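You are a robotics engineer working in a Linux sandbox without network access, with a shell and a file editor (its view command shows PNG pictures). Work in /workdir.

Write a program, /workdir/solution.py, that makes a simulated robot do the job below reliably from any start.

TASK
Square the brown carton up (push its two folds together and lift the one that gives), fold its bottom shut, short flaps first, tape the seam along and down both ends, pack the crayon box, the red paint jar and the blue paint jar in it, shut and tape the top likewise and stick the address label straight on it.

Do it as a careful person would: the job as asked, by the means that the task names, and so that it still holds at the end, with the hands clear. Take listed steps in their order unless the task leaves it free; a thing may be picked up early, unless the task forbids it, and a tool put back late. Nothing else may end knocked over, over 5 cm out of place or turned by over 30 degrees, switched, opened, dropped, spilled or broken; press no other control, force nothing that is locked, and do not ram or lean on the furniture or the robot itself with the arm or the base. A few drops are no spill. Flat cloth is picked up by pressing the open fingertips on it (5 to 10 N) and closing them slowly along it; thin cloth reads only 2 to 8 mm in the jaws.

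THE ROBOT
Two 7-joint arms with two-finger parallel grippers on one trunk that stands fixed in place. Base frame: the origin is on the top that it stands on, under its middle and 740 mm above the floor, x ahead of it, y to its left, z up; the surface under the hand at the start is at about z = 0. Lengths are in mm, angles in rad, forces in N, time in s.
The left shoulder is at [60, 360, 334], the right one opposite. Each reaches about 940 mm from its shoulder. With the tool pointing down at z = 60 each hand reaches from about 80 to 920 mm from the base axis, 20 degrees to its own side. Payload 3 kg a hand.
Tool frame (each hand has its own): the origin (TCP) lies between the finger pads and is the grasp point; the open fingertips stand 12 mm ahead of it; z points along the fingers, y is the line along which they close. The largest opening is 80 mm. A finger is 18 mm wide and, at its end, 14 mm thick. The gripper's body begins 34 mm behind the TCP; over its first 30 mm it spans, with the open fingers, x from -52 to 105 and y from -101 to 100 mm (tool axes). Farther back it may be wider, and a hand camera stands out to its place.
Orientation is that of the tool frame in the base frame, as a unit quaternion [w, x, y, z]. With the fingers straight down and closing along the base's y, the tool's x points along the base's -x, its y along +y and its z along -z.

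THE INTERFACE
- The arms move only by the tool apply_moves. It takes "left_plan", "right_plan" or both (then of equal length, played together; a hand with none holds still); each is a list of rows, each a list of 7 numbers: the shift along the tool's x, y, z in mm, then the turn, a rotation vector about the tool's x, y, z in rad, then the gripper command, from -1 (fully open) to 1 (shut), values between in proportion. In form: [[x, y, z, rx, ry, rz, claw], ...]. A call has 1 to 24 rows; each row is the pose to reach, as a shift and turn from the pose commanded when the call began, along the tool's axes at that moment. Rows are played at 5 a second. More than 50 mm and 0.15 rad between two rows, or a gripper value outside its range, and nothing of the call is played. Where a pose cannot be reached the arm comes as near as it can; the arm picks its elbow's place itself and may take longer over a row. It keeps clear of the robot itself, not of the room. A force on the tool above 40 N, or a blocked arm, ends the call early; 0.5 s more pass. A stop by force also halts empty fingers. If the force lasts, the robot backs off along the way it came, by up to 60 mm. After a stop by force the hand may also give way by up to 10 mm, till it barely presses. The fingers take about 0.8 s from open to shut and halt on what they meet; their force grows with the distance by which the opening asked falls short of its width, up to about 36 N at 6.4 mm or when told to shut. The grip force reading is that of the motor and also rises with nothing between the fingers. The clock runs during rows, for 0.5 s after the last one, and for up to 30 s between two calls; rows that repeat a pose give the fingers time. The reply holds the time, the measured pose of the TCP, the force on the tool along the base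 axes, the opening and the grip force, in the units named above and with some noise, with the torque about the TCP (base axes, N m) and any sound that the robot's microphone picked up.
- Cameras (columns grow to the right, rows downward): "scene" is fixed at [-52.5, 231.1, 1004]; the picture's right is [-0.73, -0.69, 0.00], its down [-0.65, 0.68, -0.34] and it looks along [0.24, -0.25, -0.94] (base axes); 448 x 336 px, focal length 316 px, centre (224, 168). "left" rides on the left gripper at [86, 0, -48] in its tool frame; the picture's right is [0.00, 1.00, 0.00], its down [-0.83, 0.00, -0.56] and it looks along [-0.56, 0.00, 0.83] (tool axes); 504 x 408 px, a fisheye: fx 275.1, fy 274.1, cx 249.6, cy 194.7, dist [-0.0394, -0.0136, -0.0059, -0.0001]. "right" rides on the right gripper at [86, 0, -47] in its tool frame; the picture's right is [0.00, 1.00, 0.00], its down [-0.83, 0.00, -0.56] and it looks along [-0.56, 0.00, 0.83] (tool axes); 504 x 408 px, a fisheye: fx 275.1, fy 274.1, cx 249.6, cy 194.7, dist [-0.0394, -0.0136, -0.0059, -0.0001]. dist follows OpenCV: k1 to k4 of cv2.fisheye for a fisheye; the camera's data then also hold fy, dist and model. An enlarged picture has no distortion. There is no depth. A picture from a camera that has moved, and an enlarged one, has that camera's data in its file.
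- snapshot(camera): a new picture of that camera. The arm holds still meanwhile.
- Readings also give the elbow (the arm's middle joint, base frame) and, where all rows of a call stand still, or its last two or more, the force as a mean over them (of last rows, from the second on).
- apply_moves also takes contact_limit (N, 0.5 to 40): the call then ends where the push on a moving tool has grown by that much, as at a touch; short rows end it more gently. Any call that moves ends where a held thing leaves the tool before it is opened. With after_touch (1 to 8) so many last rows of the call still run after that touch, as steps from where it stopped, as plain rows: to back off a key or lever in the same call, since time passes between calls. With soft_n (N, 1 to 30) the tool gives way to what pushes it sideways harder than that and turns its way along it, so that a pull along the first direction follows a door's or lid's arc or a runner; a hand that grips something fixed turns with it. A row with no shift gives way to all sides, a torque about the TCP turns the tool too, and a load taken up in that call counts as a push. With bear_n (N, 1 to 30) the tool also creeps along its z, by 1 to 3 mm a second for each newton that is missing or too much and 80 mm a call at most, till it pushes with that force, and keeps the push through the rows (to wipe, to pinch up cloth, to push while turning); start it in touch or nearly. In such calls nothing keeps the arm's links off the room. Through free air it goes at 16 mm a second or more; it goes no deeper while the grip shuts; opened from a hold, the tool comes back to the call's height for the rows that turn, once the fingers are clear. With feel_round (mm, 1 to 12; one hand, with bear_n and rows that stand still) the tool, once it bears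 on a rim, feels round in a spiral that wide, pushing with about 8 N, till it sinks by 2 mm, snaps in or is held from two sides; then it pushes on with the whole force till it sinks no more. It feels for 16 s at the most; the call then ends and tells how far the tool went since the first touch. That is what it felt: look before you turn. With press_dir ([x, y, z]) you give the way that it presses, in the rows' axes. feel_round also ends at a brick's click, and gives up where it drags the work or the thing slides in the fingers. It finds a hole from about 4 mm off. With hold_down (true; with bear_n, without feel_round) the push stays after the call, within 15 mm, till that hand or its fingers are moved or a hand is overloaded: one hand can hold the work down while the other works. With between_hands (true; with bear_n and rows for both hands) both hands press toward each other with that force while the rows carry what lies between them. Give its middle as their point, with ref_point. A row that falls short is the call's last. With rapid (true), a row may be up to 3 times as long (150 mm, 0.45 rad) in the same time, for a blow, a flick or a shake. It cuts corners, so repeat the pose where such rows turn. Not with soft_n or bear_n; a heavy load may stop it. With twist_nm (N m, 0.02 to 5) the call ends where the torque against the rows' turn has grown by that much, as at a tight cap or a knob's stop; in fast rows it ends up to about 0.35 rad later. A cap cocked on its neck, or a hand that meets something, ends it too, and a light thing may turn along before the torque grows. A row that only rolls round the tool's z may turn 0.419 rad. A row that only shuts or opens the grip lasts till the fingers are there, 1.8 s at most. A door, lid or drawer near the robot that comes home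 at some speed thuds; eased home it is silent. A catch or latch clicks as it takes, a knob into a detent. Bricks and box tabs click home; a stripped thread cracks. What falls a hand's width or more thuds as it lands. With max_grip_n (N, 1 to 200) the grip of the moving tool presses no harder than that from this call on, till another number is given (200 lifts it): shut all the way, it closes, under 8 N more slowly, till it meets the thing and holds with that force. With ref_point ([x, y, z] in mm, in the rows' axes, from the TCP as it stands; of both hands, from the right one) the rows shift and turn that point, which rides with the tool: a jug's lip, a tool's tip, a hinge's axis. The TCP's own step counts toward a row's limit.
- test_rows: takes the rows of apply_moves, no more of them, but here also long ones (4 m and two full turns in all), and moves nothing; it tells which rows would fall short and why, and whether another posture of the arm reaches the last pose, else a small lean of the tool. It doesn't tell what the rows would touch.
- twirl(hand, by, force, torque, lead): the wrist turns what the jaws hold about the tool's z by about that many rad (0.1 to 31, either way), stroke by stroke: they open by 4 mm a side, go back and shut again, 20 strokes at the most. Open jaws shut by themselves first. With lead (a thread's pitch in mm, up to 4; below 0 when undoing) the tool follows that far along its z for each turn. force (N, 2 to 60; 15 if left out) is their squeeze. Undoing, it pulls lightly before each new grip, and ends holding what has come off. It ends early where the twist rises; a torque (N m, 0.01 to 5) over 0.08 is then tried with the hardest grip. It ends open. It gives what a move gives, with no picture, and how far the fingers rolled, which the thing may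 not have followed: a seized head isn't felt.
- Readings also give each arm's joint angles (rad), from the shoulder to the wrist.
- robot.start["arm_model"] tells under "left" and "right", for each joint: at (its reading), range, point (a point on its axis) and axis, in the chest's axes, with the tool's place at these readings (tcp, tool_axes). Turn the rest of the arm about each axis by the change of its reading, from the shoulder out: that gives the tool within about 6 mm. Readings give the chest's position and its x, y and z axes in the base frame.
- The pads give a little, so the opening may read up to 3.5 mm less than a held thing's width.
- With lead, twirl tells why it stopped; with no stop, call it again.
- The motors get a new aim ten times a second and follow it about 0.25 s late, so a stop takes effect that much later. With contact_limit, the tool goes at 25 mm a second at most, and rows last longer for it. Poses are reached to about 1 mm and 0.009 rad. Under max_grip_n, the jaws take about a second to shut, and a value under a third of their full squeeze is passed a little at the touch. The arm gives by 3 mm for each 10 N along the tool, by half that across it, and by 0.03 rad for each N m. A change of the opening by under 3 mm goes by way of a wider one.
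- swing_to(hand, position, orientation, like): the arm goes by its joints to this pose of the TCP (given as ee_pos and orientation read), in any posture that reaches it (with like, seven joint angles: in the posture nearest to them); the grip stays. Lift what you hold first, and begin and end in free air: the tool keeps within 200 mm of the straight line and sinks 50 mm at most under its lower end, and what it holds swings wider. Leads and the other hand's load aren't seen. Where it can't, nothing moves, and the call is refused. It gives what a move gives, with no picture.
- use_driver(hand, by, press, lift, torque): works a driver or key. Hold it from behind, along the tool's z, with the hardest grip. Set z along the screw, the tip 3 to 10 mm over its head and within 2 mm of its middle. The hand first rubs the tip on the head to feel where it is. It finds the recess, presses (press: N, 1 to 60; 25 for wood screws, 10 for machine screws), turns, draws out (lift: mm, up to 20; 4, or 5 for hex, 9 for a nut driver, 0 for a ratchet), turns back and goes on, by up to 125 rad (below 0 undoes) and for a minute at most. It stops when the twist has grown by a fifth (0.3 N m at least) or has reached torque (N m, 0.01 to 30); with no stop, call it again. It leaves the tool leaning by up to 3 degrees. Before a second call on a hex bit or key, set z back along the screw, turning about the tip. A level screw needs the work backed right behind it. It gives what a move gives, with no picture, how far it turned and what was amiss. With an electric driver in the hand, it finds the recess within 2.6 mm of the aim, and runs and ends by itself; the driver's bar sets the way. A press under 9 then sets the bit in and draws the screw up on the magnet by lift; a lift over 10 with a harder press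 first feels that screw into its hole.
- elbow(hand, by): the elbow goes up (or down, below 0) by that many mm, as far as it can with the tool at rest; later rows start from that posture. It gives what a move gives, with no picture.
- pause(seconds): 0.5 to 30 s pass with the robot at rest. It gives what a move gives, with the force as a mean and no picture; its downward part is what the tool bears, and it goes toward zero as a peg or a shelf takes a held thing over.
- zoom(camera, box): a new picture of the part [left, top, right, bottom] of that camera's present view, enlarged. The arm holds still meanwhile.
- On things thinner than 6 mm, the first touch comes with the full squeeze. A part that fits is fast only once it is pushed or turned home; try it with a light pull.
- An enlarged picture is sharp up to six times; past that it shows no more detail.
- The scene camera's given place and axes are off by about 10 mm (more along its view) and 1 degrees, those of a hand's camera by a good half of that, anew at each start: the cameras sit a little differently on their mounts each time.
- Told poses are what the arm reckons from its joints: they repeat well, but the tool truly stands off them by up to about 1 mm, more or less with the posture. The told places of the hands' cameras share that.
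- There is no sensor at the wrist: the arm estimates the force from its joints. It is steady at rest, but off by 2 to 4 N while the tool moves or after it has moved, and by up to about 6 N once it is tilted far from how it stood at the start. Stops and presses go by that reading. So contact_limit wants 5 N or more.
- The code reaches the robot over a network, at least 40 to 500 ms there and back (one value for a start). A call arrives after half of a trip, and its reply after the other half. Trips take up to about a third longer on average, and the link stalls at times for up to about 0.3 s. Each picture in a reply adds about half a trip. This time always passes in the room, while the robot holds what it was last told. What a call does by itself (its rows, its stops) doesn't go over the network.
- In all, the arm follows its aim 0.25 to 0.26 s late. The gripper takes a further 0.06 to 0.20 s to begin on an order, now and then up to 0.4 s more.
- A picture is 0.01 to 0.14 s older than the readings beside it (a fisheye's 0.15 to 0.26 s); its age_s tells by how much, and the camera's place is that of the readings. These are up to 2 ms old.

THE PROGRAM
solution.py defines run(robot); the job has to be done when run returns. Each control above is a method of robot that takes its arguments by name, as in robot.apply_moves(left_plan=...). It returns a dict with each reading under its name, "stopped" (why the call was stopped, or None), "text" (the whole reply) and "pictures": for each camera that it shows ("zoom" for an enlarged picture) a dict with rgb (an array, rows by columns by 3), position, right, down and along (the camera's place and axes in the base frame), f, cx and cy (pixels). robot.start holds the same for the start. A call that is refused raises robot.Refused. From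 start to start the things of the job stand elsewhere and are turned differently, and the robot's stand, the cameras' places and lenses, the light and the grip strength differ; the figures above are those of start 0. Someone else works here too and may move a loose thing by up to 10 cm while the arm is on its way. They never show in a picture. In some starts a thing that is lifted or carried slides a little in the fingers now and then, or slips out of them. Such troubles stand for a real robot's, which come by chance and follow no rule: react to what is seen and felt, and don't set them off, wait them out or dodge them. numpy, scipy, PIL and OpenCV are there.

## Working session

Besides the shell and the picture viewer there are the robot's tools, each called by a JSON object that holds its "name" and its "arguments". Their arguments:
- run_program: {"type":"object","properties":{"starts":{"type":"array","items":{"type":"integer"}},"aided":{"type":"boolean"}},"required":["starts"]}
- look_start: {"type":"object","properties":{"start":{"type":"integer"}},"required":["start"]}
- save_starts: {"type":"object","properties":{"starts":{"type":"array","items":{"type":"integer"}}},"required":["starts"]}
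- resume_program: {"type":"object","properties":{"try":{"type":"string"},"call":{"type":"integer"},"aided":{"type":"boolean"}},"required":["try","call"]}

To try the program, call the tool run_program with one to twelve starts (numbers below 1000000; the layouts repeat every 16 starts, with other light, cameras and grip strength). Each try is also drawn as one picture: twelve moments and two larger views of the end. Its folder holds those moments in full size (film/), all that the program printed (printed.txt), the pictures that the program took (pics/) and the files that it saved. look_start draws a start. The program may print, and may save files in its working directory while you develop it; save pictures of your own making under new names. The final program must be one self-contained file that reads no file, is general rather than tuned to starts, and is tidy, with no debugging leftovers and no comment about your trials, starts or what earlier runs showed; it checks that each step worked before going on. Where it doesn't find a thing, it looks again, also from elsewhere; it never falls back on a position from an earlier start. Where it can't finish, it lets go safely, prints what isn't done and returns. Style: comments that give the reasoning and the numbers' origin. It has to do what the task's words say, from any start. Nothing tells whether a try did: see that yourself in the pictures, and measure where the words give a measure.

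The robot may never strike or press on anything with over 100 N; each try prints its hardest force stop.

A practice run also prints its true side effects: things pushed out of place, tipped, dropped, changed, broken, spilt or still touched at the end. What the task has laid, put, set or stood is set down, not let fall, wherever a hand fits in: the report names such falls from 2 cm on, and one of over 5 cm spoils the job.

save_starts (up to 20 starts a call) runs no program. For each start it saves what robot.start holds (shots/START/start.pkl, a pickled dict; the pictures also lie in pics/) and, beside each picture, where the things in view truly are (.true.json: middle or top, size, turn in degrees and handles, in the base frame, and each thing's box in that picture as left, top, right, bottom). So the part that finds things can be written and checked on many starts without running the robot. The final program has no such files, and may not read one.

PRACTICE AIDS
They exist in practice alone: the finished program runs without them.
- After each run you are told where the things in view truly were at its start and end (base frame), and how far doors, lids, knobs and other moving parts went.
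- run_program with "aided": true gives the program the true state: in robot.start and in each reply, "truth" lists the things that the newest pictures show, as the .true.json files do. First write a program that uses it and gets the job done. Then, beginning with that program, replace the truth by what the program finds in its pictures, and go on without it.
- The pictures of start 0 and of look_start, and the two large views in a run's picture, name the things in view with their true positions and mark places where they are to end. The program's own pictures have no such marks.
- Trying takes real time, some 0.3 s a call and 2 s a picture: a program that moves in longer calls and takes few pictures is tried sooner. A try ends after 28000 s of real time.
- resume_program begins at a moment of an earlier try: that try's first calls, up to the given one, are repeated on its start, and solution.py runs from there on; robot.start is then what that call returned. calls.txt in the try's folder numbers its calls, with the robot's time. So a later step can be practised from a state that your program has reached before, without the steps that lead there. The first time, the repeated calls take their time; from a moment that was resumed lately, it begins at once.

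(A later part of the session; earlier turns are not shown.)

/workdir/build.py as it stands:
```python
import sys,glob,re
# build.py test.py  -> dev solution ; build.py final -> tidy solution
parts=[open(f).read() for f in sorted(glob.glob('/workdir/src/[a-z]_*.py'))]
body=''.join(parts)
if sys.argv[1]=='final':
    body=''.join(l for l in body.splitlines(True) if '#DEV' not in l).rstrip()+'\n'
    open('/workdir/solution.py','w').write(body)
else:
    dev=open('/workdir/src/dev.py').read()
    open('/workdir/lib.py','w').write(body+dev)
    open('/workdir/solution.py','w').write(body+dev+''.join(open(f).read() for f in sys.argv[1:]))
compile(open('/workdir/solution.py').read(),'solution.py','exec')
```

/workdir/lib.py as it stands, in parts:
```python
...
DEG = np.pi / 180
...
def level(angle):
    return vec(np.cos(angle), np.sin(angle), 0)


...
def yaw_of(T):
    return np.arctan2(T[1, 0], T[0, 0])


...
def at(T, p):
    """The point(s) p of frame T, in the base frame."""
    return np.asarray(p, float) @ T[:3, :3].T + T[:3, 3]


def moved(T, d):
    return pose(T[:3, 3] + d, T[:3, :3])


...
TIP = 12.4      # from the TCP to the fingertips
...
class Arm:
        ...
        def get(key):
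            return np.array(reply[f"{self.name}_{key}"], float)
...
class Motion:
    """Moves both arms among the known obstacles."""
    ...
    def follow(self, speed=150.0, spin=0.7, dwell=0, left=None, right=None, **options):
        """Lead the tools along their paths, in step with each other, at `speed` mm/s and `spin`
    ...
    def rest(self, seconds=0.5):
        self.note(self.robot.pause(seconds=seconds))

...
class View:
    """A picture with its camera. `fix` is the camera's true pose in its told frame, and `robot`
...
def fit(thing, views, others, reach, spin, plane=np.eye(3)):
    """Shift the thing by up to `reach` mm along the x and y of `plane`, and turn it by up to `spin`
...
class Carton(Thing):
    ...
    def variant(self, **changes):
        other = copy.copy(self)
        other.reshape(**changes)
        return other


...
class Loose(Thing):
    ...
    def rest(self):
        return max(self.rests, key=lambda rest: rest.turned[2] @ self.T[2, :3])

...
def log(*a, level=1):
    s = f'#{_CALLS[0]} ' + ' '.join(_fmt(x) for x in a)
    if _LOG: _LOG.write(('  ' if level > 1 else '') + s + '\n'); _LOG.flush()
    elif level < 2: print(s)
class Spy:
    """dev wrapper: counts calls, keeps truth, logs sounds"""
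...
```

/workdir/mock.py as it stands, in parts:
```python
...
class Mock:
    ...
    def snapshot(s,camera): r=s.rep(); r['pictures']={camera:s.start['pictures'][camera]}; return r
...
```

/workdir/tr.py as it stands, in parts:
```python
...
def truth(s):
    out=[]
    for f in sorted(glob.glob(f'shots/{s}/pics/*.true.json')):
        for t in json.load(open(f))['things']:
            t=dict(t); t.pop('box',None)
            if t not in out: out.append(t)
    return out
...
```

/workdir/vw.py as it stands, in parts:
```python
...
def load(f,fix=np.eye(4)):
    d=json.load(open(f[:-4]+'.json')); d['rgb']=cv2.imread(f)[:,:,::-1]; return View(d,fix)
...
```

View /workdir/v/m.png

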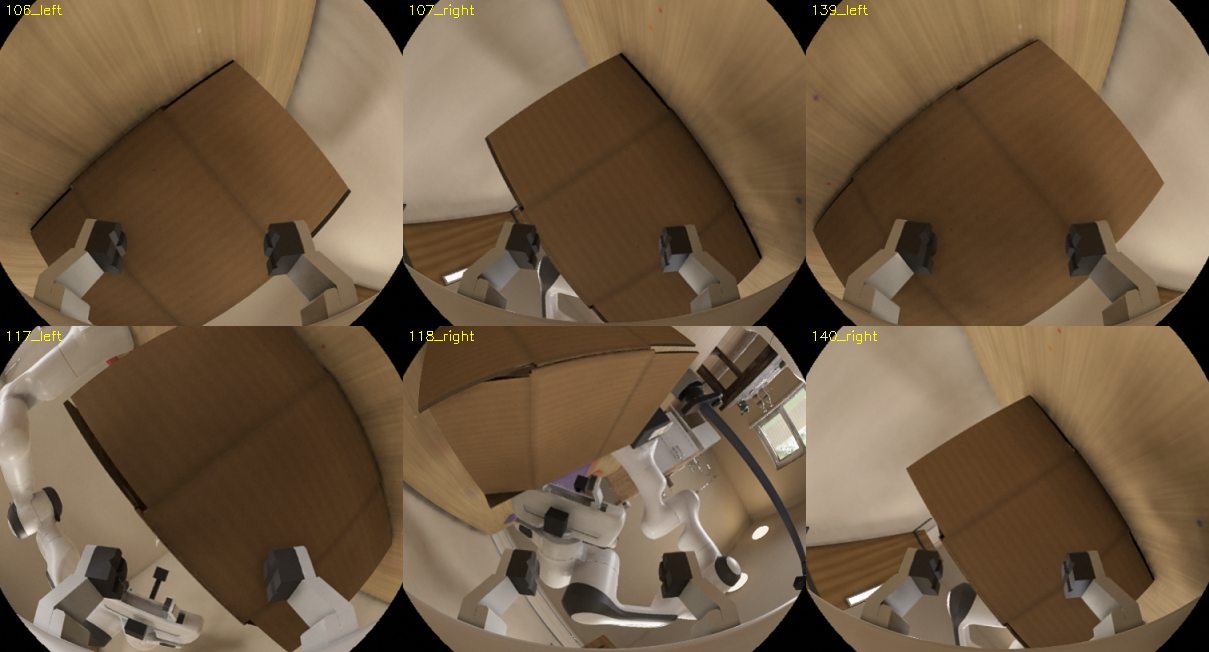

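{"name": "run_program", "arguments": {"starts": [205], "aided": true}}

```text
start 205: the program ran to its end; ended at 265 s after 98 calls; force stops 0; side effects: none; picture: runs/069_start205/film.png
truly, at the start (base frame, mm): crayon box middle [308.0, 177.0, 17.0], turned -179.0 degrees; brown carton inside top [85.0, -130.0, 74.0], turned -95.0 degrees; paint jar middle [350.0, 89.0, 26.0], turned 178.0 degrees; paint jar middle [260.0, 92.0, 26.0], turned 178.0 degrees; address label middle [41.0, 169.0, 75.0], turned -84.0 degrees; carton leaflet middle [499.0, -191.0, 133.0], turned -95.0 degrees; goods board middle [306.0, 135.0, 3.0], turned 178.0 degrees
truly, at the end (base frame, mm): brown carton middle [389.0, -169.0, 119.0], turned -71.0 degrees; crayon box middle [308.0, 177.0, 17.0], turned -179.0 degrees; brown carton inside top [457.0, -146.0, 161.0], turned -71.0 degrees; paint jar middle [350.0, 89.0, 26.0], turned 178.0 degrees; paint jar middle [260.0, 92.0, 26.0], turned 178.0 degrees; brown carton right bottom flap middle [489.0, -243.0, 199.0], turned to -0.0 degrees (shut 90.0, open 0.0); brown carton front bottom flap middle [389.0, -169.0, 203.0], turned to 0.0 degrees (shut 90.0, open 0.0); brown carton right wall middle [489.0, -243.0, 119.0], turned to 89.7 degrees (shut 90.0, open 0.0); purple painting shirt middle [370.0, 541.0, 6.0], its own corners (two of the hem, then the upper outer ends) [[203.0, 310.0, 8.0], [536.0, 310.0, 3.0], [622.0, 655.0, 3.0], [118.0, 655.0, 8.0]], the middle of its top edge [370.0, 744.0, 6.0], 100% lying open; orange painting shirt middle [330.0, 541.0, 2.0], its own corners (two of the hem, then the upper outer ends) [[163.0, 310.0, 2.0], [497.0, 310.0, 2.0], [582.0, 656.0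, 2.0], [78.0, 656.0, 3.0]], the middle of its top edge [330.0, 744.0, 2.0], 100% lying open; brown carton back bottom flap middle [525.0, -124.0, 203.0], turned to 0.0 degrees (shut 90.0, open 0.0); brown carton right top flap middle [489.0, -243.0, 39.0], turned to -0.0 degrees (shut 90.0, open 0.0); red tape gun middle [128.0, -511.0, 29.0], turned 9.0 degrees
truly, parts that move: brown carton back top flap turns from 90 (shut) to 0 (open) degrees: 0 at the start, 0 to 0.3 on the way, 0.3 at the end; brown carton front top flap turns from 90 (shut) to 0 (open) degrees: 0 at the start, -0.2 to 0.1 on the way, -0.2 at the end; brown carton left top flap turns from 90 (shut) to 0 (open) degrees: 0 at the start, 0 to 0.5 on the way, 0.3 at the end; brown carton back wall turns from 90 (shut) to 0 (open) degrees: 178 at the start, 45 to 178 on the way, 90.3 at the end; brown carton left wall turns from 90 (shut) to 0 (open) degrees: 2 at the start, 2 to 135 on the way, 89.7 at the end; brown carton back bottom flap turns from 90 (shut) to 0 (open) degrees: 0 at the start, 0 to 0 on the way, 0 at the end; brown carton left bottom flap turns from 90 (shut) to 0 (open) degrees: 0 at the start, 0 to 0 on the way, 0 at the end; brown carton front bottom flap turns from 90 (shut) to 0 (open) degrees: 0 at the start, 0 to 0.1 on the way, 0 at the end
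```

```bash
cd /workdir && awk '/STEP 3/{f=1} f' runs/069_start205/log.txt | grep -v -e TEXT.taken -e choices | sed -E 's/ q \[[^]]*\]//' | cut -c1-150 | sed -n '2p;11,48p'
```

```text
#73 place [457.0 -146.0] 108.5 6
  #82 swing left [457.7 -14.9 81.7] off 0.03 None
  #83 swing left [481.1 -33.8 98.3] off 0.01 None
#85 walls 83
#85 spot carton 16 sup 0.91 [473.6 -195.1] 87.7 moved 2.50 ERR [-1.90 -0.98] -0.69 z 2.00 tilt 0
  #86 rows left t 238.0 [475.7 -70.1 97.7] err [-0.77 -0.08 -0.11] 0.01 F [-0.40 -1.90 -1.80] w 60.0 None
  #86 rows right t 238.0 [466.5 -326.0 93.2] err [0.14 -0.50 0.35] 0.00 F [-1.80 -0.40 -3.90] w 60.0 None
  #87 rows left t 239.4 [476.2 -79.6 97.5] err [0.27 3.91 -0.31] 0.01 F [0.60 6.00 -0.50] w 60.0 None
  #87 rows right t 239.4 [466.9 -316.0 93.6] err [-0.01 -3.99 0.75] 0.01 F [-2.20 -9.00 -2.00] w 59.7 None
#87 squeeze 0 8.27
  #88 rows left t 245.4 [441.9 -26.3 153.1] err [-0.30 3.99 -1.07] 0.00 F [-5.20 6.70 -4.60] w 60.0 None
  #88 rows right t 245.4 [515.4 -251.2 154.5] err [1.75 -3.28 0.53] 0.01 F [0.90 -9.50 -0.10] w 60.0 None
#88 squeeze 0 9.35
  #89 rows left t 246.8 [442.6 -27.0 121.3] err [0.40 3.29 0.13] 0.00 F [-3.20 7.60 0.70] w 60.0 None
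  #89 rows right t 246.8 [516.0 -251.8 123.0] err [2.35 -3.88 2.03] 0.00 F [0.00 -9.40 5.20] w 60.0 None
  #90 rows left t 248.7 [426.5 16.2 121.3] err [0.00 -0.45 0.13] 0.00 F [-1.90 -1.20 -2.50] w 60.0 None
  #90 rows right t 248.7 [529.7 -295.0 121.4] err [0.35 -0.13 0.43] 0.00 F [-2.10 3.10 -0.30] w 60.0 None
  #91 rows left t 250.9 [426.2 17.1 221.0] err [-0.30 0.45 -0.17] 0.00 F [-1.50 -2.00 -2.80] w 60.0 None
  #92 swing left [451.7 148.0 276.8] off 0.02 None
  #93 swing left [451.8 308.5 333.7] off 0.01 None
  #94 swing left [399.7 480.0 400.3] off 0.02 None
  #95 rows right t 258.9 [529.1 -295.0 221.2] err [-0.25 -0.13 0.23] 0.01 F [-2.70 1.40 -0.50] w 60.0 None
  #96 swing right [475.8 -356.6 172.6] off 0.03 None
  #97 swing right [449.5 -444.9 259.6] off 0.09 None
  #98 swing right [399.8 -480.4 400.8] off 0.00 None
#98 DONE 264.7 real 276 cpu 50
```

```bash
cd /workdir && cat > t/x5.py <<'EOF'
def run(robot):
    m = Motion(Spy(robot))
    for h, a in m.arm.items(): log(h, a.T[:3, 3], a.T[:3, 2], 'F', a.force, a.moment, 'w', a.width, 'tips', at(a.T, [(-9, s * 37, TIP) for s in (1, -1)]))
    log([l for l in robot.start['text'].splitlines() if l.startswith(('stop', 'heard'))])
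    for c in ('scene', 'left', 'right'): m.robot.snapshot(camera=c)
    for k, v in m.robot.truth.items():
        if k == 'brown carton' or 'wall' in k: log(k, v.get('centre'), v.get('yaw'), v.get('tilt'), v.get('now'))
EOF
python3 build.py t/x5.py
```

```text
(no output)
```

{"name": "resume_program", "arguments": {"try": "067_start205", "call": 87, "aided": true}}

```text
start 205: the program ran to its end; ended at 241 s after 3 calls; force stops 0; side effects: parcel right is still touched; parcel left is still touched; picture: runs/070_start205/film.png
truly, at the start (base frame, mm): crayon box middle [308.0, 177.0, 17.0], turned -179.0 degrees; brown carton inside top [85.0, -130.0, 74.0], turned -95.0 degrees; paint jar middle [350.0, 89.0, 26.0], turned 178.0 degrees; paint jar middle [260.0, 92.0, 26.0], turned 178.0 degrees; address label middle [41.0, 169.0, 75.0], turned -84.0 degrees; carton leaflet middle [499.0, -191.0, 133.0], turned -95.0 degrees; goods board middle [306.0, 135.0, 3.0], turned 178.0 degrees
truly, at the end (base frame, mm): brown carton middle [472.0, -181.0, 14.0], turned -90.0 degrees; crayon box middle [308.0, 177.0, 17.0], turned -179.0 degrees; address label middle [41.0, 169.0, 75.0], turned -84.0 degrees; brown carton right wall middle [471.0, -296.0, 97.0], turned to 71.5 degrees (shut 90.0, open 0.0); brown carton left wall middle [472.0, -94.0, 73.0], turned to 71.5 degrees (shut 90.0, open 0.0); brown carton right bottom flap middle [392.0, -295.0, 97.0], turned to -0.0 degrees (shut 90.0, open 0.0); brown carton left bottom flap middle [392.0, -93.0, 73.0], turned to 0.0 degrees (shut 90.0, open 0.0); brown carton left top flap middle [552.0, -94.0, 73.0], turned to 0.3 degrees (shut 90.0, open 0.0); brown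 carton right top flap middle [551.0, -296.0, 97.0], turned to -0.0 degrees (shut 90.0, open 0.0); brown carton back wall middle [472.0, -208.0, 155.0], turned to 108.6 degrees (shut 90.0, open 0.0); brown carton back top flap middle [555.0, -208.0, 155.0], turned to 0.1 degrees (shut 90.0, open 0.0); brown carton front bottom flap middle [388.0, -181.0, 14.0], turned to 0.1 degrees (shut 90.0, open 0.0); brown carton front top flap middle [556.0, -181.0, 14.0], turned to 0.1 degrees (shut 90.0, open 0.0); goods board middle [306.0, 135.0, 3.0], turned 178.0 degrees; red tape gun middle [128.0, -511.0, 29.0], turned 9.0 degrees
truly, parts that move: brown carton back top flap turns from 90 (shut) to 0 (open) degrees: 0 at the start, 0 to 0.1 on the way, 0.1 at the end; brown carton front top flap turns from 90 (shut) to 0 (open) degrees: 0 at the start, 0 to 0.1 on the way, 0.1 at the end; brown carton left top flap turns from 90 (shut) to 0 (open) degrees: 0 at the start, 0 to 0.4 on the way, 0.3 at the end; brown carton back wall turns from 90 (shut) to 0 (open) degrees: 178 at the start, 45 to 178 on the way, 108.6 at the end; brown carton left wall turns from 90 (shut) to 0 (open) degrees: 2 at the start, 2 to 135 on the way, 71.5 at the end; brown carton back bottom flap turns from 90 (shut) to 0 (open) degrees: 0 at the start, 0 to 0 on the way, 0 at the end; brown carton left bottom flap turns from 90 (shut) to 0 (open) degrees: 0 at the start, 0 to 0 on the way, 0 at the end; brown carton right wall turns from 90 (shut) to 0 (open) degrees: 71.5 at the start, 71.5 to 71.5 on the way, 71.5 at the end
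```

{"name": "resume_program", "arguments": {"try": "067_start205", "call": 88, "aided": true}}

```text
start 205: the program ran to its end; ended at 246 s after 3 calls; force stops 0; side effects: parcel back top is still touched; parcel right top is still touched; picture: runs/071_start205/film.png
truly, at the start (base frame, mm): crayon box middle [308.0, 177.0, 17.0], turned -179.0 degrees; brown carton inside top [85.0, -130.0, 74.0], turned -95.0 degrees; paint jar middle [350.0, 89.0, 26.0], turned 178.0 degrees; paint jar middle [260.0, 92.0, 26.0], turned 178.0 degrees; address label middle [41.0, 169.0, 75.0], turned -84.0 degrees; carton leaflet middle [499.0, -191.0, 133.0], turned -95.0 degrees; goods board middle [306.0, 135.0, 3.0], turned 178.0 degrees
truly, at the end (base frame, mm): brown carton middle [465.0, -154.0, 2.0], turned -90.0 degrees; paint jar middle [260.0, 92.0, 26.0], turned 178.0 degrees; address label middle [41.0, 169.0, 75.0], turned -84.0 degrees; brown carton left wall middle [465.0, -56.0, 74.0], turned to 86.8 degrees (shut 90.0, open 0.0); brown carton right top flap middle [546.0, -259.0, 73.0], turned to 0.3 degrees (shut 90.0, open 0.0); brown carton back top flap middle [541.0, -161.0, 121.0], turned to 41.3 degrees (shut 90.0, open 0.0); brown carton back wall middle [466.0, -162.0, 145.0], turned to 93.2 degrees (shut 90.0, open 0.0); brown carton right wall middle [466.0, -260.0, 74.0], turned to 86.8 degrees (shut 90.0, open 0.0); brown carton left bottom flap middle [385.0, -56.0, 74.0], turned to 0.0 degrees (shut 90.0, open 0.0); brown carton left top flap middle [545.0, -56.0, 73.0], turned to 0.3 degrees (shut 90.0, open 0.0); brown carton back bottom flap middle [382.0, -162.0, 146.0], turned to 0.0 degrees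 (shut 90.0, open 0.0); brown carton right bottom flap middle [386.0, -260.0, 74.0], turned to -0.0 degrees (shut 90.0, open 0.0); brown carton front bottom flap middle [381.0, -154.0, 3.0], turned to 0.1 degrees (shut 90.0, open 0.0); goods board middle [306.0, 135.0, 3.0], turned 178.0 degrees; label feeder middle [79.0, 173.0, 38.0], turned -84.0 degrees
truly, parts that move: brown carton right wall turns from 90 (shut) to 0 (open) degrees: 71.6 at the start, 71.6 to 86.8 on the way, 86.8 at the end; brown carton left wall turns from 90 (shut) to 0 (open) degrees: 71.6 at the start, 71.6 to 86.8 on the way, 86.8 at the end; brown carton right bottom flap turns from 90 (shut) to 0 (open) degrees: -0 at the start, -0 to -0 on the way, -0 at the end; brown carton left bottom flap turns from 90 (shut) to 0 (open) degrees: 0 at the start, 0 to 0 on the way, 0 at the end; brown carton left top flap turns from 90 (shut) to 0 (open) degrees: 0.3 at the start, 0.3 to 0.3 on the way, 0.3 at the end; brown carton right top flap turns from 90 (shut) to 0 (open) degrees: -0 at the start, -0 to 0.3 on the way, 0.3 at the end; brown carton back wall turns from 90 (shut) to 0 (open) degrees: 108.4 at the start, 93.2 to 108.4 on the way, 93.2 at the end; brown carton back top flap turns from 90 (shut) to 0 (open) degrees: 0.1 at the start, 0.1 to 41.3 on the way, 41.3 at the end
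```

```bash
cd /workdir && grep -hv TEXT runs/07[01]_start205/log.txt | cut -c1-200; grep -h " squeeze " runs/05[689]_start*/log.txt runs/06[26]_start*/log.txt | awk '{k=$3" "(NR%2?"before":"after"); n[k]++; s[k]+=$4; if(!(k in mn)||$4<mn[k])mn[k]=$4; if($4>mx[k])mx[k]=$4} END{for(k in n) print k, n[k], s[k]/n[k], mn[k], mx[k]}'
```

```text
#0 left [469.2 -81.7 97.6] [0.46 -0.55 -0.69] F [-1.40 4.00 -1.30] [0.00 -0.04 0.37] w 60.0 tips [[499.8 -100.6 115.2] [442.4 -91.3 69.4]]
#0 right [464.7 -311.0 91.2] [0.60 0.75 -0.28] F [-1.20 -6.00 -3.80] [0.53 -0.33 -0.42] w 60.0 tips [[445.9 -290.0 62.7] [488.2 -301.8 122.3]]
#0 ()
#3 brown carton left wall (472.0 -94.0 73.0) None None 71.5
#3 brown carton back wall (472.0 -208.0 155.0) None None 108.6
#3 brown carton (472.0 -181.0 14.0) -90.0 7 None
#3 brown carton right wall (471.0 -296.0 97.0) None None 71.5
#0 left [442.5 -31.7 154.4] [-0.35 -0.81 -0.47] F [-1.90 -0.80 -2.90] [-0.31 0.07 0.27] w 60.0 tips [[466.8 -39.3 123.5] [422.6 -54.1 181.0]]
#0 right [517.0 -246.3 160.9] [-0.59 0.55 -0.59] F [3.10 -0.80 20.1] [0.14 -0.61 0.08] w 59.1 tips [[481.8 -241.7 179.5] [540.3 -222.9 138.2]]
#0 ()
#3 brown carton (465.0 -154.0 2.00) -90.0 0 None
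#3 brown carton left wall (465.0 -56.0 74.0) None None 86.8
#3 brown carton back wall (466.0 -162.0 145.0) None None 93.2
#3 brown carton right wall (466.0 -260.0 74.0) None None 86.8
0 after 168 10.0836 5.22 14.8
3 after 1 11.2 11.2 11.2
3 before 1 7.53 7.53 7.53
1.50 before 1 8.17 8.17 8.17
1.50 after 1 10.9 10.9 10.9
0 before 168 9.31131 6.11 13.9
```

```bash
cd /workdir; sed -n 1,32p src/d_view.py; sed -n 128,214p src/d_view.py; cat runs/067_start205/pics/106_left.json | head -c 600
```

```text
# ------------------------------------------------------------------ pictures

class View:
    """A picture with its camera. `fix` is the camera's true pose in its told frame, and `robot`
    holds the robot's shapes as they stood."""

    def __init__(self, picture, fix=np.eye(4), robot=()):
        self.rgb, self.robot = np.asarray(picture["rgb"], np.uint8), list(robot)
        told_axes = np.array([picture["right"], picture["down"], picture["along"]], float).T
        self.told = pose(picture["position"], Rotation.from_matrix(told_axes).as_matrix())
        self.T = self.told @ fix
        self.f = vec(picture["f"], picture.get("fy", picture["f"]))
        self.centre = vec(picture["cx"], picture["cy"]) - 0.5     # pixel n spans n to n + 1
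        self.dist = picture["dist"] if picture.get("model") == "fisheye" else None

    def bend(self, angle):
        return angle * np.polyval([*self.dist[::-1], 1], angle ** 2)

    def pixel(self, p):
        """Where points show; those behind the camera or outside the lens come out far off."""
        c = (np.asarray(p, float) - self.T[:3, 3]) @ self.T[:3, :3]
        out = norm(c[..., :2]) + 1e-9
        angle = np.arctan2(out, c[..., 2])
        radius = np.tan(angle) if self.dist is None else self.bend(angle)
        return c[..., :2] * (np.where(angle < 1.05, radius, 99) / out)[..., None] * self.f + self.centre

    def own_ray(self, uv):
        n = (np.asarray(uv, float) - self.centre) / self.f
        if self.dist is not None:
            angles = np.linspace(0, 1.3, 400)
            radius = norm(n)[..., None] + 1e-9
            n = n * np.tan(np.interp(radius, self.bend(angles), angles)) / radius


class Outline:
    """Where a thing stands out from what lies behind it in a view: points, and the way out at each."""

    def __init__(self, thing, view, others):
        eye = view.T[:3, 3]
        points, ways, owners = thing.edges(2 + thing.size() / 40)
        across, distance = np.cross(ways, unit(points - eye)), norm(points - eye)
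        tints = np.ones((len(thing.marked), 1, 1)) * thing.tints
        alike = (tints[:, None] == tints[owners]).all((2, 3))

        def depth(p):
            """How far behind each point a shape of its own tint is seen, when looking at p."""
            entries = [thing.entry(eye, unit(p - eye), [shape]) for shape in thing.marked]
            return np.where(alike, entries, np.inf).min(0) - distance

        out = unit(across)
        depths = np.array([depth(points + s * out) for s in (-0.3, 0.3, -5, 5)])
        inner, outer, well_in, well_out = depths < 40
        out[outer] *= -1
        keep = (inner != outer) & ~np.where(outer, well_in, well_out) & (depths[:2].min(0) > -8)
        for p in (points - 2 * out, points + 2 * out):
            keep &= view.sees(p, others)
        for shape, same in itertools.zip_longest(thing.marked + thing.plain, alike, fillvalue=False):
            keep &= same | (thing.entry(eye, unit(points - eye), [shape]) > distance - 3)
        self.view, self.image = view, view.logarithms()
        self.tints = tints[owners[keep]].astype(np.float32)
        self.points, self.out = points[keep], out[keep]
        self.weight = norm(across[keep])        # an edge seen from its end counts for little
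        self.pixel_size = distance[keep, None] / view.f[0]

    def contrast(self, moves, depth):
        """For each rigid move (n,4,4) of the thing and each point: by how much one of its tints is
        stronger `depth` mm inside the outline than outside it."""
        side = self.out * np.maximum(depth, 1.5 * self.pixel_size)
        inside, outside = (p @ moves[:, :3, :3].transpose(0, 2, 1) + moves[:, None, :3, 3]
                           for p in (self.points - side, self.points + side))
        values = [cv2.remap(self.image, self.view.pixel(p).astype(np.float32), None, cv2.INTER_LINEAR,
                            borderValue=[np.nan] * 4) for p in (inside, outside)]
        return (self.tints @ np.nan_to_num(values[0] - values[1]).transpose(1, 2, 0)).max(1).T


def fit(thing, views, others, reach, spin, plane=np.eye(3)):
    """Shift the thing by up to `reach` mm along the x and y of `plane`, and turn it by up to `spin`
    about its z, to where its outline fits the views best; the search goes from coarse to fine.
    Gives that pose and its support: the share of the outline that is seen there, counted in the
    direction where it is least, so that a long edge alone can't vouch for a thing."""
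    thing = copy.copy(thing)

    def outlines():
        return [o for o in (Outline(thing, view, others) for view in views) if len(o.points)]

    def moves(x):
        M = np.tile(np.eye(4), (len(x), 1, 1))
        M[:, :3, :3] = turn(plane[:, 2], x[:, 2:] / radius)
        M[:, :3, 3] = middle - M[:, :3, :3] @ middle + x[:, :2] @ plane[:, :2].T
        return M

    def scores(x, depth):
        return np.concatenate([sum(np.tanh(o.contrast(moves(x[k:k + 2000]), depth)) @ o.weight for o in shown)
                               for k in range(0, len(x), 2000)])

    radius = norm(thing.edges(15)[0] - thing.middle()).mean()
    coarse = min(max(reach / 8, 2), radius / 5, 10)
    for step, last, span in ((coarse, 2, (reach, reach, spin * radius)), (1, 0.25, (4, 4, 4 * bool(spin)))):
        shown, middle = outlines(), thing.middle()
        if not shown:
            return thing.T, 0.0
        counts = np.ceil(vec(*span) / step).astype(int)
        x = step * np.array(list(itertools.product(*[range(-n, n + 1) for n in counts])))
        around = np.array(list(itertools.product(*[(-1, 0, 1) if n else (0,) for n in counts])))
        while step > last:
            x, step = x[np.argsort(-scores(x, step))[:30]], step / 2
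            x = np.unique((x[:, None] + step * around).reshape(-1, 3).round(3), axis=0)
        thing.T = moves(x)[scores(x, step).argmax()] @ thing.T
    shown, freedoms = outlines(), 3 if spin else 2
    seen, all_of_it = np.zeros((freedoms, freedoms)), np.eye(freedoms) / 2  # half a point's worth of doubt
    for o in shown:
        lever = np.cross(plane[:, 2], o.points - thing.middle()) / radius
        J = np.column_stack([o.out @ plane[:, :2], (o.out * lever).sum(1)])[:, :freedoms]
        found = np.any([o.contrast(np.eye(4)[None], depth)[0] > 0.5 for depth in (2, 2 + thing.size() / 80)], 0)
        seen, all_of_it = seen + J.T * o.weight * found @ J, all_of_it + J.T * o.weight @ J
    return thing.T, eigvalsh(seen, all_of_it)[0]


{"position": [499.7, 64.1, 97.5], "right": [0.7716, -0.1351, 0.6216], "down": [-0.6251, -0.3416, 0.7018], "along": [0.1175, -0.93, -0.348], "f": 275.1, "cx": 249.6, "cy": 194.7, "fy": 274.1, "dist": [-0.0394, -0.0136, -0.0059, -0.0001], "model": "fisheye", "age_s": 0.196}
```

```bash
cd /workdir && cat > q3.py <<'EOF'
from lib import *
import glob, json
def pic(f):
    d = json.load(open(f[:-3] + 'json')); d['rgb'] = cv2.imread(f)[..., ::-1]; return d
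st = pickle.load(open('runs/069_start205/step3.pkl', 'rb'))
thing, views, others, reach, spin, T, t = pickle.load(open('runs/069_start205/spot85_car16.pkl', 'rb'))
vs = [View(pic(f'runs/067_start205/pics/{n}.png'), st['fix'][n[4:]], v.robot) for n, v in zip(('106_left', '107_right'), views)]
for name, V in (('069', views), ('067', vs)):
    print(name, [v.T[:3, 3].round() for v in V])
    for a in range(65, 90, 3):
        T, s = fit(thing.variant(walls=a), V, others, 16, 6 * DEG); print(' ', a, round(s, 2), T[:2, 3].round(1), round(yaw_of(T) / DEG, 1), end=';')
    print()
EOF
python3 q3.py; grep calibrated runs/069_start205/log.txt; grep -h " walls " runs/05[689]_start*/log.txt runs/06[26]_start*/log.txt | awk '{print $3}' | sort | uniq -c | tr '\n' ' '; echo; for f in runs/05[89]_start*/log.txt runs/06[26]_start*/log.txt; do grep -m1 -A1 " walls " $f | awk '{printf "%s ", (NR==1?$3:$6)}'; echo -n "; "; done
```

```text
069 [array([499.,  48.,  98.]), array([ 482., -452.,   60.])]
  65 0.46 [ 470.3 -211.6] 82.7;  68 0.29 [ 476.6 -212.3] 87.4;  71 0.59 [ 472.8 -205.3] 84.0;  74 0.45 [ 476.3 -205.3] 87.2;  77 0.7 [ 473.6 -199.8] 85.0;  80 0.9 [ 473.8 -197.3] 86.2;  83 0.91 [ 473.6 -195.1] 87.7;  86 0.89 [ 474.6 -192.1] 87.5;  89 0.65 [ 475.8 -188.3] 87.6;
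067 [array([500.,  49.,  99.]), array([ 483., -451.,   60.])]
  65 0.28 [ 471.6 -211.1] 89.4;  68 0.3 [ 471.6 -207.8] 89.4;  71 0.35 [ 472.8 -204.6] 89.2;  74 0.46 [ 471.8 -200.6] 89.4;  77 0.78 [ 469.1 -195.3] 87.0;  80 0.92 [ 469.1 -193.3] 89.0;  83 0.92 [ 468.8 -190.6] 89.7;  86 0.83 [ 469.6 -187.1] 89.9;  89 0.64 [ 467.8 -183.1] 89.4;
#15 calibrated right [1.96 0.56 -0.47] [-0.07 -0.26 -0.61] (61 39 34 71 38 74)
#31 calibrated left [3.17 5.40 13.6] [-0.58 -0.52 0.17] (86 64 100 84 78 60)
      2 71       7 77      15 80      19 83      40 86       1 89 
83 0.92 ; 83 0.91 ; ; 80 0.92 ; 83 0.91 ; 83 0.91 ; 83 0.91 ; 86 0.91 ; 80 0.92 ; 86 0.90 ; 83 0.91 ; 83 0.91 ; 83 0.92 ; 83 0.91 ; 80 0.92 ; 80 0.92 ; 80 0.91 ; 83 0.91 ; 83 0.91 ; 80 0.91 ; 77 0.92 ; 77 0.92 ; 83 0.88 ; ; 83 0.91 ; 77 0.92 ; 77 0.92 ; 80 0.92 ; 80 0.92 ; 80 0.92 ; ; 80 0.92 ; 83 0.91 ; 83 0.92 ; 83 0.91 ; 80 0.92 ; 83 0.91 ; 83 0.91 ; 
```

{"name": "resume_program", "arguments": {"try": "067_start205", "call": 85, "aided": true}}

```text
start 205: the program ran to its end; ended at 238 s after 3 calls; force stops 0; side effects: none; picture: runs/072_start205/film.png
truly, at the start (base frame, mm): crayon box middle [308.0, 177.0, 17.0], turned -179.0 degrees; brown carton inside top [85.0, -130.0, 74.0], turned -95.0 degrees; paint jar middle [350.0, 89.0, 26.0], turned 178.0 degrees; paint jar middle [260.0, 92.0, 26.0], turned 178.0 degrees; address label middle [41.0, 169.0, 75.0], turned -84.0 degrees; carton leaflet middle [499.0, -191.0, 133.0], turned -95.0 degrees; goods board middle [306.0, 135.0, 3.0], turned 178.0 degrees
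truly, at the end (base frame, mm): brown carton middle [470.0, -182.0, 2.0], turned -91.0 degrees; crayon box middle [308.0, 177.0, 17.0], turned -179.0 degrees; address label middle [41.0, 169.0, 75.0], turned -84.0 degrees; brown carton left wall middle [471.0, -91.0, 73.0], turned to 80.8 degrees (shut 90.0, open 0.0); brown carton right wall middle [469.0, -295.0, 73.0], turned to 80.8 degrees (shut 90.0, open 0.0); brown carton right bottom flap middle [389.0, -294.0, 72.0], turned to -0.0 degrees (shut 90.0, open 0.0); brown carton left bottom flap middle [391.0, -90.0, 73.0], turned to 0.0 degrees (shut 90.0, open 0.0); brown carton left top flap middle [551.0, -92.0, 73.0], turned to 0.3 degrees (shut 90.0, open 0.0); brown carton right top flap middle [549.0, -295.0, 72.0], turned to -0.0 degrees (shut 90.0, open 0.0); brown carton back wall middle [470.0, -204.0, 144.0], turned to 99.2 degrees (shut 90.0, open 0.0); brown carton back top flap middle [554.0, -205.0, 144.0], turned to 0.1 degrees (shut 90.0, open 0.0); brown carton front bottom flap middle [386.0, -181.0, 2.0], turned to 0.1 degrees (shut 90.0, open 0.0); brown carton front top flap middle [554.0, -183.0, 2.0], turned to 0.1 degrees (shut 90.0, open 0.0); goods board middle [306.0, 135.0, 3.0], turned 178.0 degrees; red tape gun middle [128.0, -511.0, 29.0], turned 9.0 degrees
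truly, parts that move: brown carton back top flap turns from 90 (shut) to 0 (open) degrees: 0 at the start, 0 to 0.1 on the way, 0.1 at the end; brown carton front top flap turns from 90 (shut) to 0 (open) degrees: 0 at the start, 0 to 0.1 on the way, 0.1 at the end; brown carton left top flap turns from 90 (shut) to 0 (open) degrees: 0 at the start, 0 to 0.4 on the way, 0.3 at the end; brown carton back wall turns from 90 (shut) to 0 (open) degrees: 178 at the start, 45 to 178 on the way, 99.2 at the end; brown carton left wall turns from 90 (shut) to 0 (open) degrees: 2 at the start, 2 to 135 on the way, 80.8 at the end; brown carton back bottom flap turns from 90 (shut) to 0 (open) degrees: 0 at the start, 0 to 0 on the way, 0 at the end; brown carton left bottom flap turns from 90 (shut) to 0 (open) degrees: 0 at the start, 0 to 0 on the way, 0 at the end; brown carton front bottom flap turns from 90 (shut) to 0 (open) degrees: 0.1 at the start, 0.1 to 0.1 on the way, 0.1 at the end
```

```bash
cd /workdir && cat > t/x5.py <<'EOF'
def run(robot):
    m = Motion(Spy(robot)); L, R = m.arm['left'], m.arm['right']
    def show(name):
        m.robot.snapshot(camera='right'); tr = m.robot.truth
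        log(name, (L.force - R.force) / 2, [(k[13:], v['centre'], v['now']) for k, v in tr.items() if 'right wall' in k])
    u = level(89 * DEG); A, B = L.aim, R.aim
    for k in range(3):
        m.rest(3)
        for d in (13.5, 15, 0):
            m.follow(left=[moved(A, -d * u)], right=[moved(B, d * u)], speed=25); show(d)
EOF
python3 build.py t/x5.py
```

```text
(no output)
```

{"name": "resume_program", "arguments": {"try": "067_start205", "call": 85, "aided": true}}

```text
start 205: the program ran to its end; ended at 264 s after 21 calls; force stops 0; side effects: none; picture: runs/073_start205/film.png
truly, at the start (base frame, mm): crayon box middle [308.0, 177.0, 17.0], turned -179.0 degrees; brown carton inside top [85.0, -130.0, 74.0], turned -95.0 degrees; paint jar middle [350.0, 89.0, 26.0], turned 178.0 degrees; paint jar middle [260.0, 92.0, 26.0], turned 178.0 degrees; address label middle [41.0, 169.0, 75.0], turned -84.0 degrees; carton leaflet middle [499.0, -191.0, 133.0], turned -95.0 degrees; goods board middle [306.0, 135.0, 3.0], turned 178.0 degrees
truly, at the end (base frame, mm): brown carton middle [470.0, -180.0, 2.0], turned -91.0 degrees; address label middle [41.0, 169.0, 75.0], turned -84.0 degrees; brown carton left wall middle [472.0, -91.0, 73.0], turned to 79.6 degrees (shut 90.0, open 0.0); brown carton right wall middle [469.0, -295.0, 72.0], turned to 79.6 degrees (shut 90.0, open 0.0); brown carton left bottom flap middle [392.0, -90.0, 73.0], turned to 0.0 degrees (shut 90.0, open 0.0); brown carton right bottom flap middle [389.0, -294.0, 72.0], turned to -0.0 degrees (shut 90.0, open 0.0); brown carton left top flap middle [552.0, -92.0, 73.0], turned to 0.3 degrees (shut 90.0, open 0.0); brown carton right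 top flap middle [549.0, -296.0, 72.0], turned to -0.0 degrees (shut 90.0, open 0.0); brown carton back wall middle [470.0, -205.0, 143.0], turned to 100.4 degrees (shut 90.0, open 0.0); brown carton back bottom flap middle [386.0, -204.0, 143.0], turned to 0.0 degrees (shut 90.0, open 0.0); brown carton back top flap middle [554.0, -207.0, 143.0], turned to 0.1 degrees (shut 90.0, open 0.0); brown carton front bottom flap middle [387.0, -179.0, 2.0], turned to 0.1 degrees (shut 90.0, open 0.0); brown carton front top flap middle [554.0, -182.0, 2.0], turned to 0.1 degrees (shut 90.0, open 0.0); goods board middle [306.0, 135.0, 3.0], turned 178.0 degrees; red tape gun middle [128.0, -511.0, 29.0], turned 9.0 degrees
truly, parts that move: brown carton left wall turns from 90 (shut) to 0 (open) degrees: 80.8 at the start, 79.5 to 80.8 on the way, 79.6 at the end; brown carton right wall turns from 90 (shut) to 0 (open) degrees: 80.8 at the start, 79.5 to 80.8 on the way, 79.6 at the end; brown carton right bottom flap turns from 90 (shut) to 0 (open) degrees: -0 at the start, -0 to -0 on the way, -0 at the end; brown carton left bottom flap turns from 90 (shut) to 0 (open) degrees: 0 at the start, 0 to 0 on the way, 0 at the end; brown carton left top flap turns from 90 (shut) to 0 (open) degrees: 0.3 at the start, 0.3 to 0.3 on the way, 0.3 at the end; brown carton right top flap turns from 90 (shut) to 0 (open) degrees: -0 at the start, -0 to -0 on the way, -0 at the end; brown carton back wall turns from 90 (shut) to 0 (open) degrees: 99.2 at the start, 99.2 to 100.5 on the way, 100.4 at the end; brown carton back bottom flap turns from 90 (shut) to 0 (open) degrees: 0 at the start, 0 to 0 on the way, 0 at the end
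```

```bash
cd /workdir && grep -hv TEXT runs/07[23]_start205/log.txt | cut -c1-200
```

```text
#0 left [468.4 -69.4 97.8] [0.46 -0.56 -0.69] F [1.20 -1.70 -0.90] [-0.09 0.07 0.20] w 60.0 tips [[498.9 -88.3 115.6] [441.6 -79.1 69.6]]
#0 right [463.7 -324.9 91.6] [0.59 0.76 -0.28] F [-2.30 0.40 -3.00] [0.35 -0.34 -0.40] w 60.0 tips [[444.8 -304.0 63.1] [487.1 -315.6 122.7]]
#0 ()
#3 brown carton left wall (471.0 -91.0 73.0) None None 80.8
#3 brown carton back wall (470.0 -204.0 144.0) None None 99.2
#3 brown carton (470.0 -182.0 2.00) -91.0 0 None
#3 brown carton right wall (469.0 -295.0 73.0) None None 80.8
  #2 rows left t 241.9 [469.5 -78.8 97.8] err [1.34 4.10 0.00] 0.01 F [-0.80 9.50 -1.20] w 60.0 q [1.82 0.78 -0.91 2.15 2.49 0.45 -3.01] None
  #2 rows right t 241.9 [464.5 -315.0 91.3] err [0.56 -3.60 -0.30] 0.01 F [-2.80 -8.80 -2.00] w 60.0 q [-1.86 1.53 0.81 2.75 -1.01 -0.09 -2.25] None
#3 13.5 [1.00 9.15 0.40] ((right wall (469.0 -295.0 72.0) 79.6))
  #4 rows left t 243.3 [469.9 -78.8 97.8] err [1.76 5.60 0.00] 0.01 F [-0.30 12.3 -1.10] w 60.0 q [1.82 0.78 -0.91 2.15 2.49 0.45 -3.01] None
  #4 rows right t 243.3 [464.8 -314.9 91.1] err [0.84 -5.00 -0.50] 0.01 F [-2.40 -10.9 -2.70] w 60.0 q [-1.86 1.53 0.81 2.75 -1.01 -0.09 -2.25] None
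#5 15 [1.05 11.6 0.80] ((right wall (469.0 -295.0 72.0) 79.5))
  #6 rows left t 245.3 [469.3 -69.6 97.6] err [0.90 -0.20 -0.20] 0.00 F [-1.20 -1.20 -2.00] w 60.0 q [1.82 0.77 -0.93 2.18 2.50 0.48 -3.03] None
  #6 rows right t 245.3 [464.1 -324.9 91.7] err [0.40 0.00 0.10] 0.00 F [-1.00 0.40 -3.60] w 60.0 q [-1.93 1.55 0.82 2.75 -1.00 -0.01 -2.26] None
#7 0 [-0.10 -0.80 0.80] ((right wall (469.0 -295.0 72.0) 79.5))
  #9 rows left t 250.9 [469.9 -78.6 97.6] err [1.74 4.30 -0.20] 0.01 F [0.40 6.30 1.20] w 60.0 q [1.82 0.78 -0.92 2.15 2.49 0.45 -3.01] None
  #9 rows right t 250.9 [464.5 -314.5 91.3] err [0.56 -3.10 -0.30] 0.01 F [-1.10 -8.00 -2.80] w 60.0 q [-1.86 1.53 0.81 2.75 -1.01 -0.09 -2.24] None
#10 13.5 [0.75 7.15 2.00] ((right wall (469.0 -295.0 72.0) 79.7))
  #11 rows left t 252.4 [470.2 -78.8 97.5] err [2.06 5.60 -0.30] 0.01 F [-1.10 8.70 1.40] w 60.0 q [1.82 0.78 -0.92 2.15 2.49 0.45 -3.01] None
  #11 rows right t 252.4 [464.8 -314.5 91.1] err [0.84 -4.60 -0.50] 0.01 F [-2.70 -11.5 -3.60] w 60.0 q [-1.86 1.53 0.80 2.75 -1.01 -0.09 -2.24] None
#12 15 [0.80 10.1 2.50] ((right wall (470.0 -295.0 72.0) 79.6))
  #13 rows left t 254.3 [468.7 -69.5 98.2] err [0.30 -0.10 0.40] 0.00 F [0.70 -0.60 0.30] w 60.0 q [1.83 0.77 -0.93 2.18 2.50 0.48 -3.03] None
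  #13 rows right t 254.3 [464.9 -324.8 91.9] err [1.20 0.10 0.30] 0.00 F [-2.90 1.60 -4.30] w 60.0 q [-1.92 1.55 0.82 2.74 -1.01 -0.01 -2.26] None
#14 0 [1.80 -1.10 2.30] ((right wall (469.0 -295.0 72.0) 79.5))
  #16 rows left t 260.0 [469.5 -78.7 98.2] err [1.34 4.20 0.40] 0.01 F [-0.10 5.90 -1.80] w 60.0 q [1.82 0.78 -0.92 2.15 2.49 0.45 -3.00] None
  #16 rows right t 260.0 [464.6 -314.7 91.1] err [0.66 -3.30 -0.50] 0.01 F [-2.70 -9.50 -3.60] w 59.7 q [-1.86 1.53 0.80 2.75 -1.02 -0.09 -2.24] None
#17 13.5 [1.30 7.70 0.90] ((right wall (470.0 -294.0 72.0) 79.6))
  #18 rows left t 261.5 [469.8 -78.8 98.2] err [1.66 5.60 0.40] 0.01 F [-0.60 9.60 -0.40] w 60.0 q [1.82 0.78 -0.92 2.15 2.48 0.45 -3.00] None
  #18 rows right t 261.5 [464.7 -314.7 90.9] err [0.74 -4.80 -0.70] 0.01 F [-1.80 -12.5 -2.10] w 60.0 q [-1.86 1.53 0.80 2.75 -1.02 -0.09 -2.24] None
#19 15 [0.60 11.1 0.85] ((right wall (470.0 -294.0 72.0) 79.6))
  #20 rows left t 263.3 [469.1 -69.5 97.9] err [0.70 -0.10 0.10] 0.00 F [0.40 -1.60 0.30] w 60.0 q [1.82 0.76 -0.92 2.18 2.50 0.47 -3.04] None
  #20 rows right t 263.3 [464.8 -325.0 91.1] err [1.10 -0.10 -0.50] 0.00 F [-2.30 2.20 -3.50] w 60.0 q [-1.93 1.56 0.81 2.74 -1.02 -0.01 -2.25] None
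#21 0 [1.35 -1.90 1.90] ((right wall (469.0 -295.0 72.0) 79.6))
```

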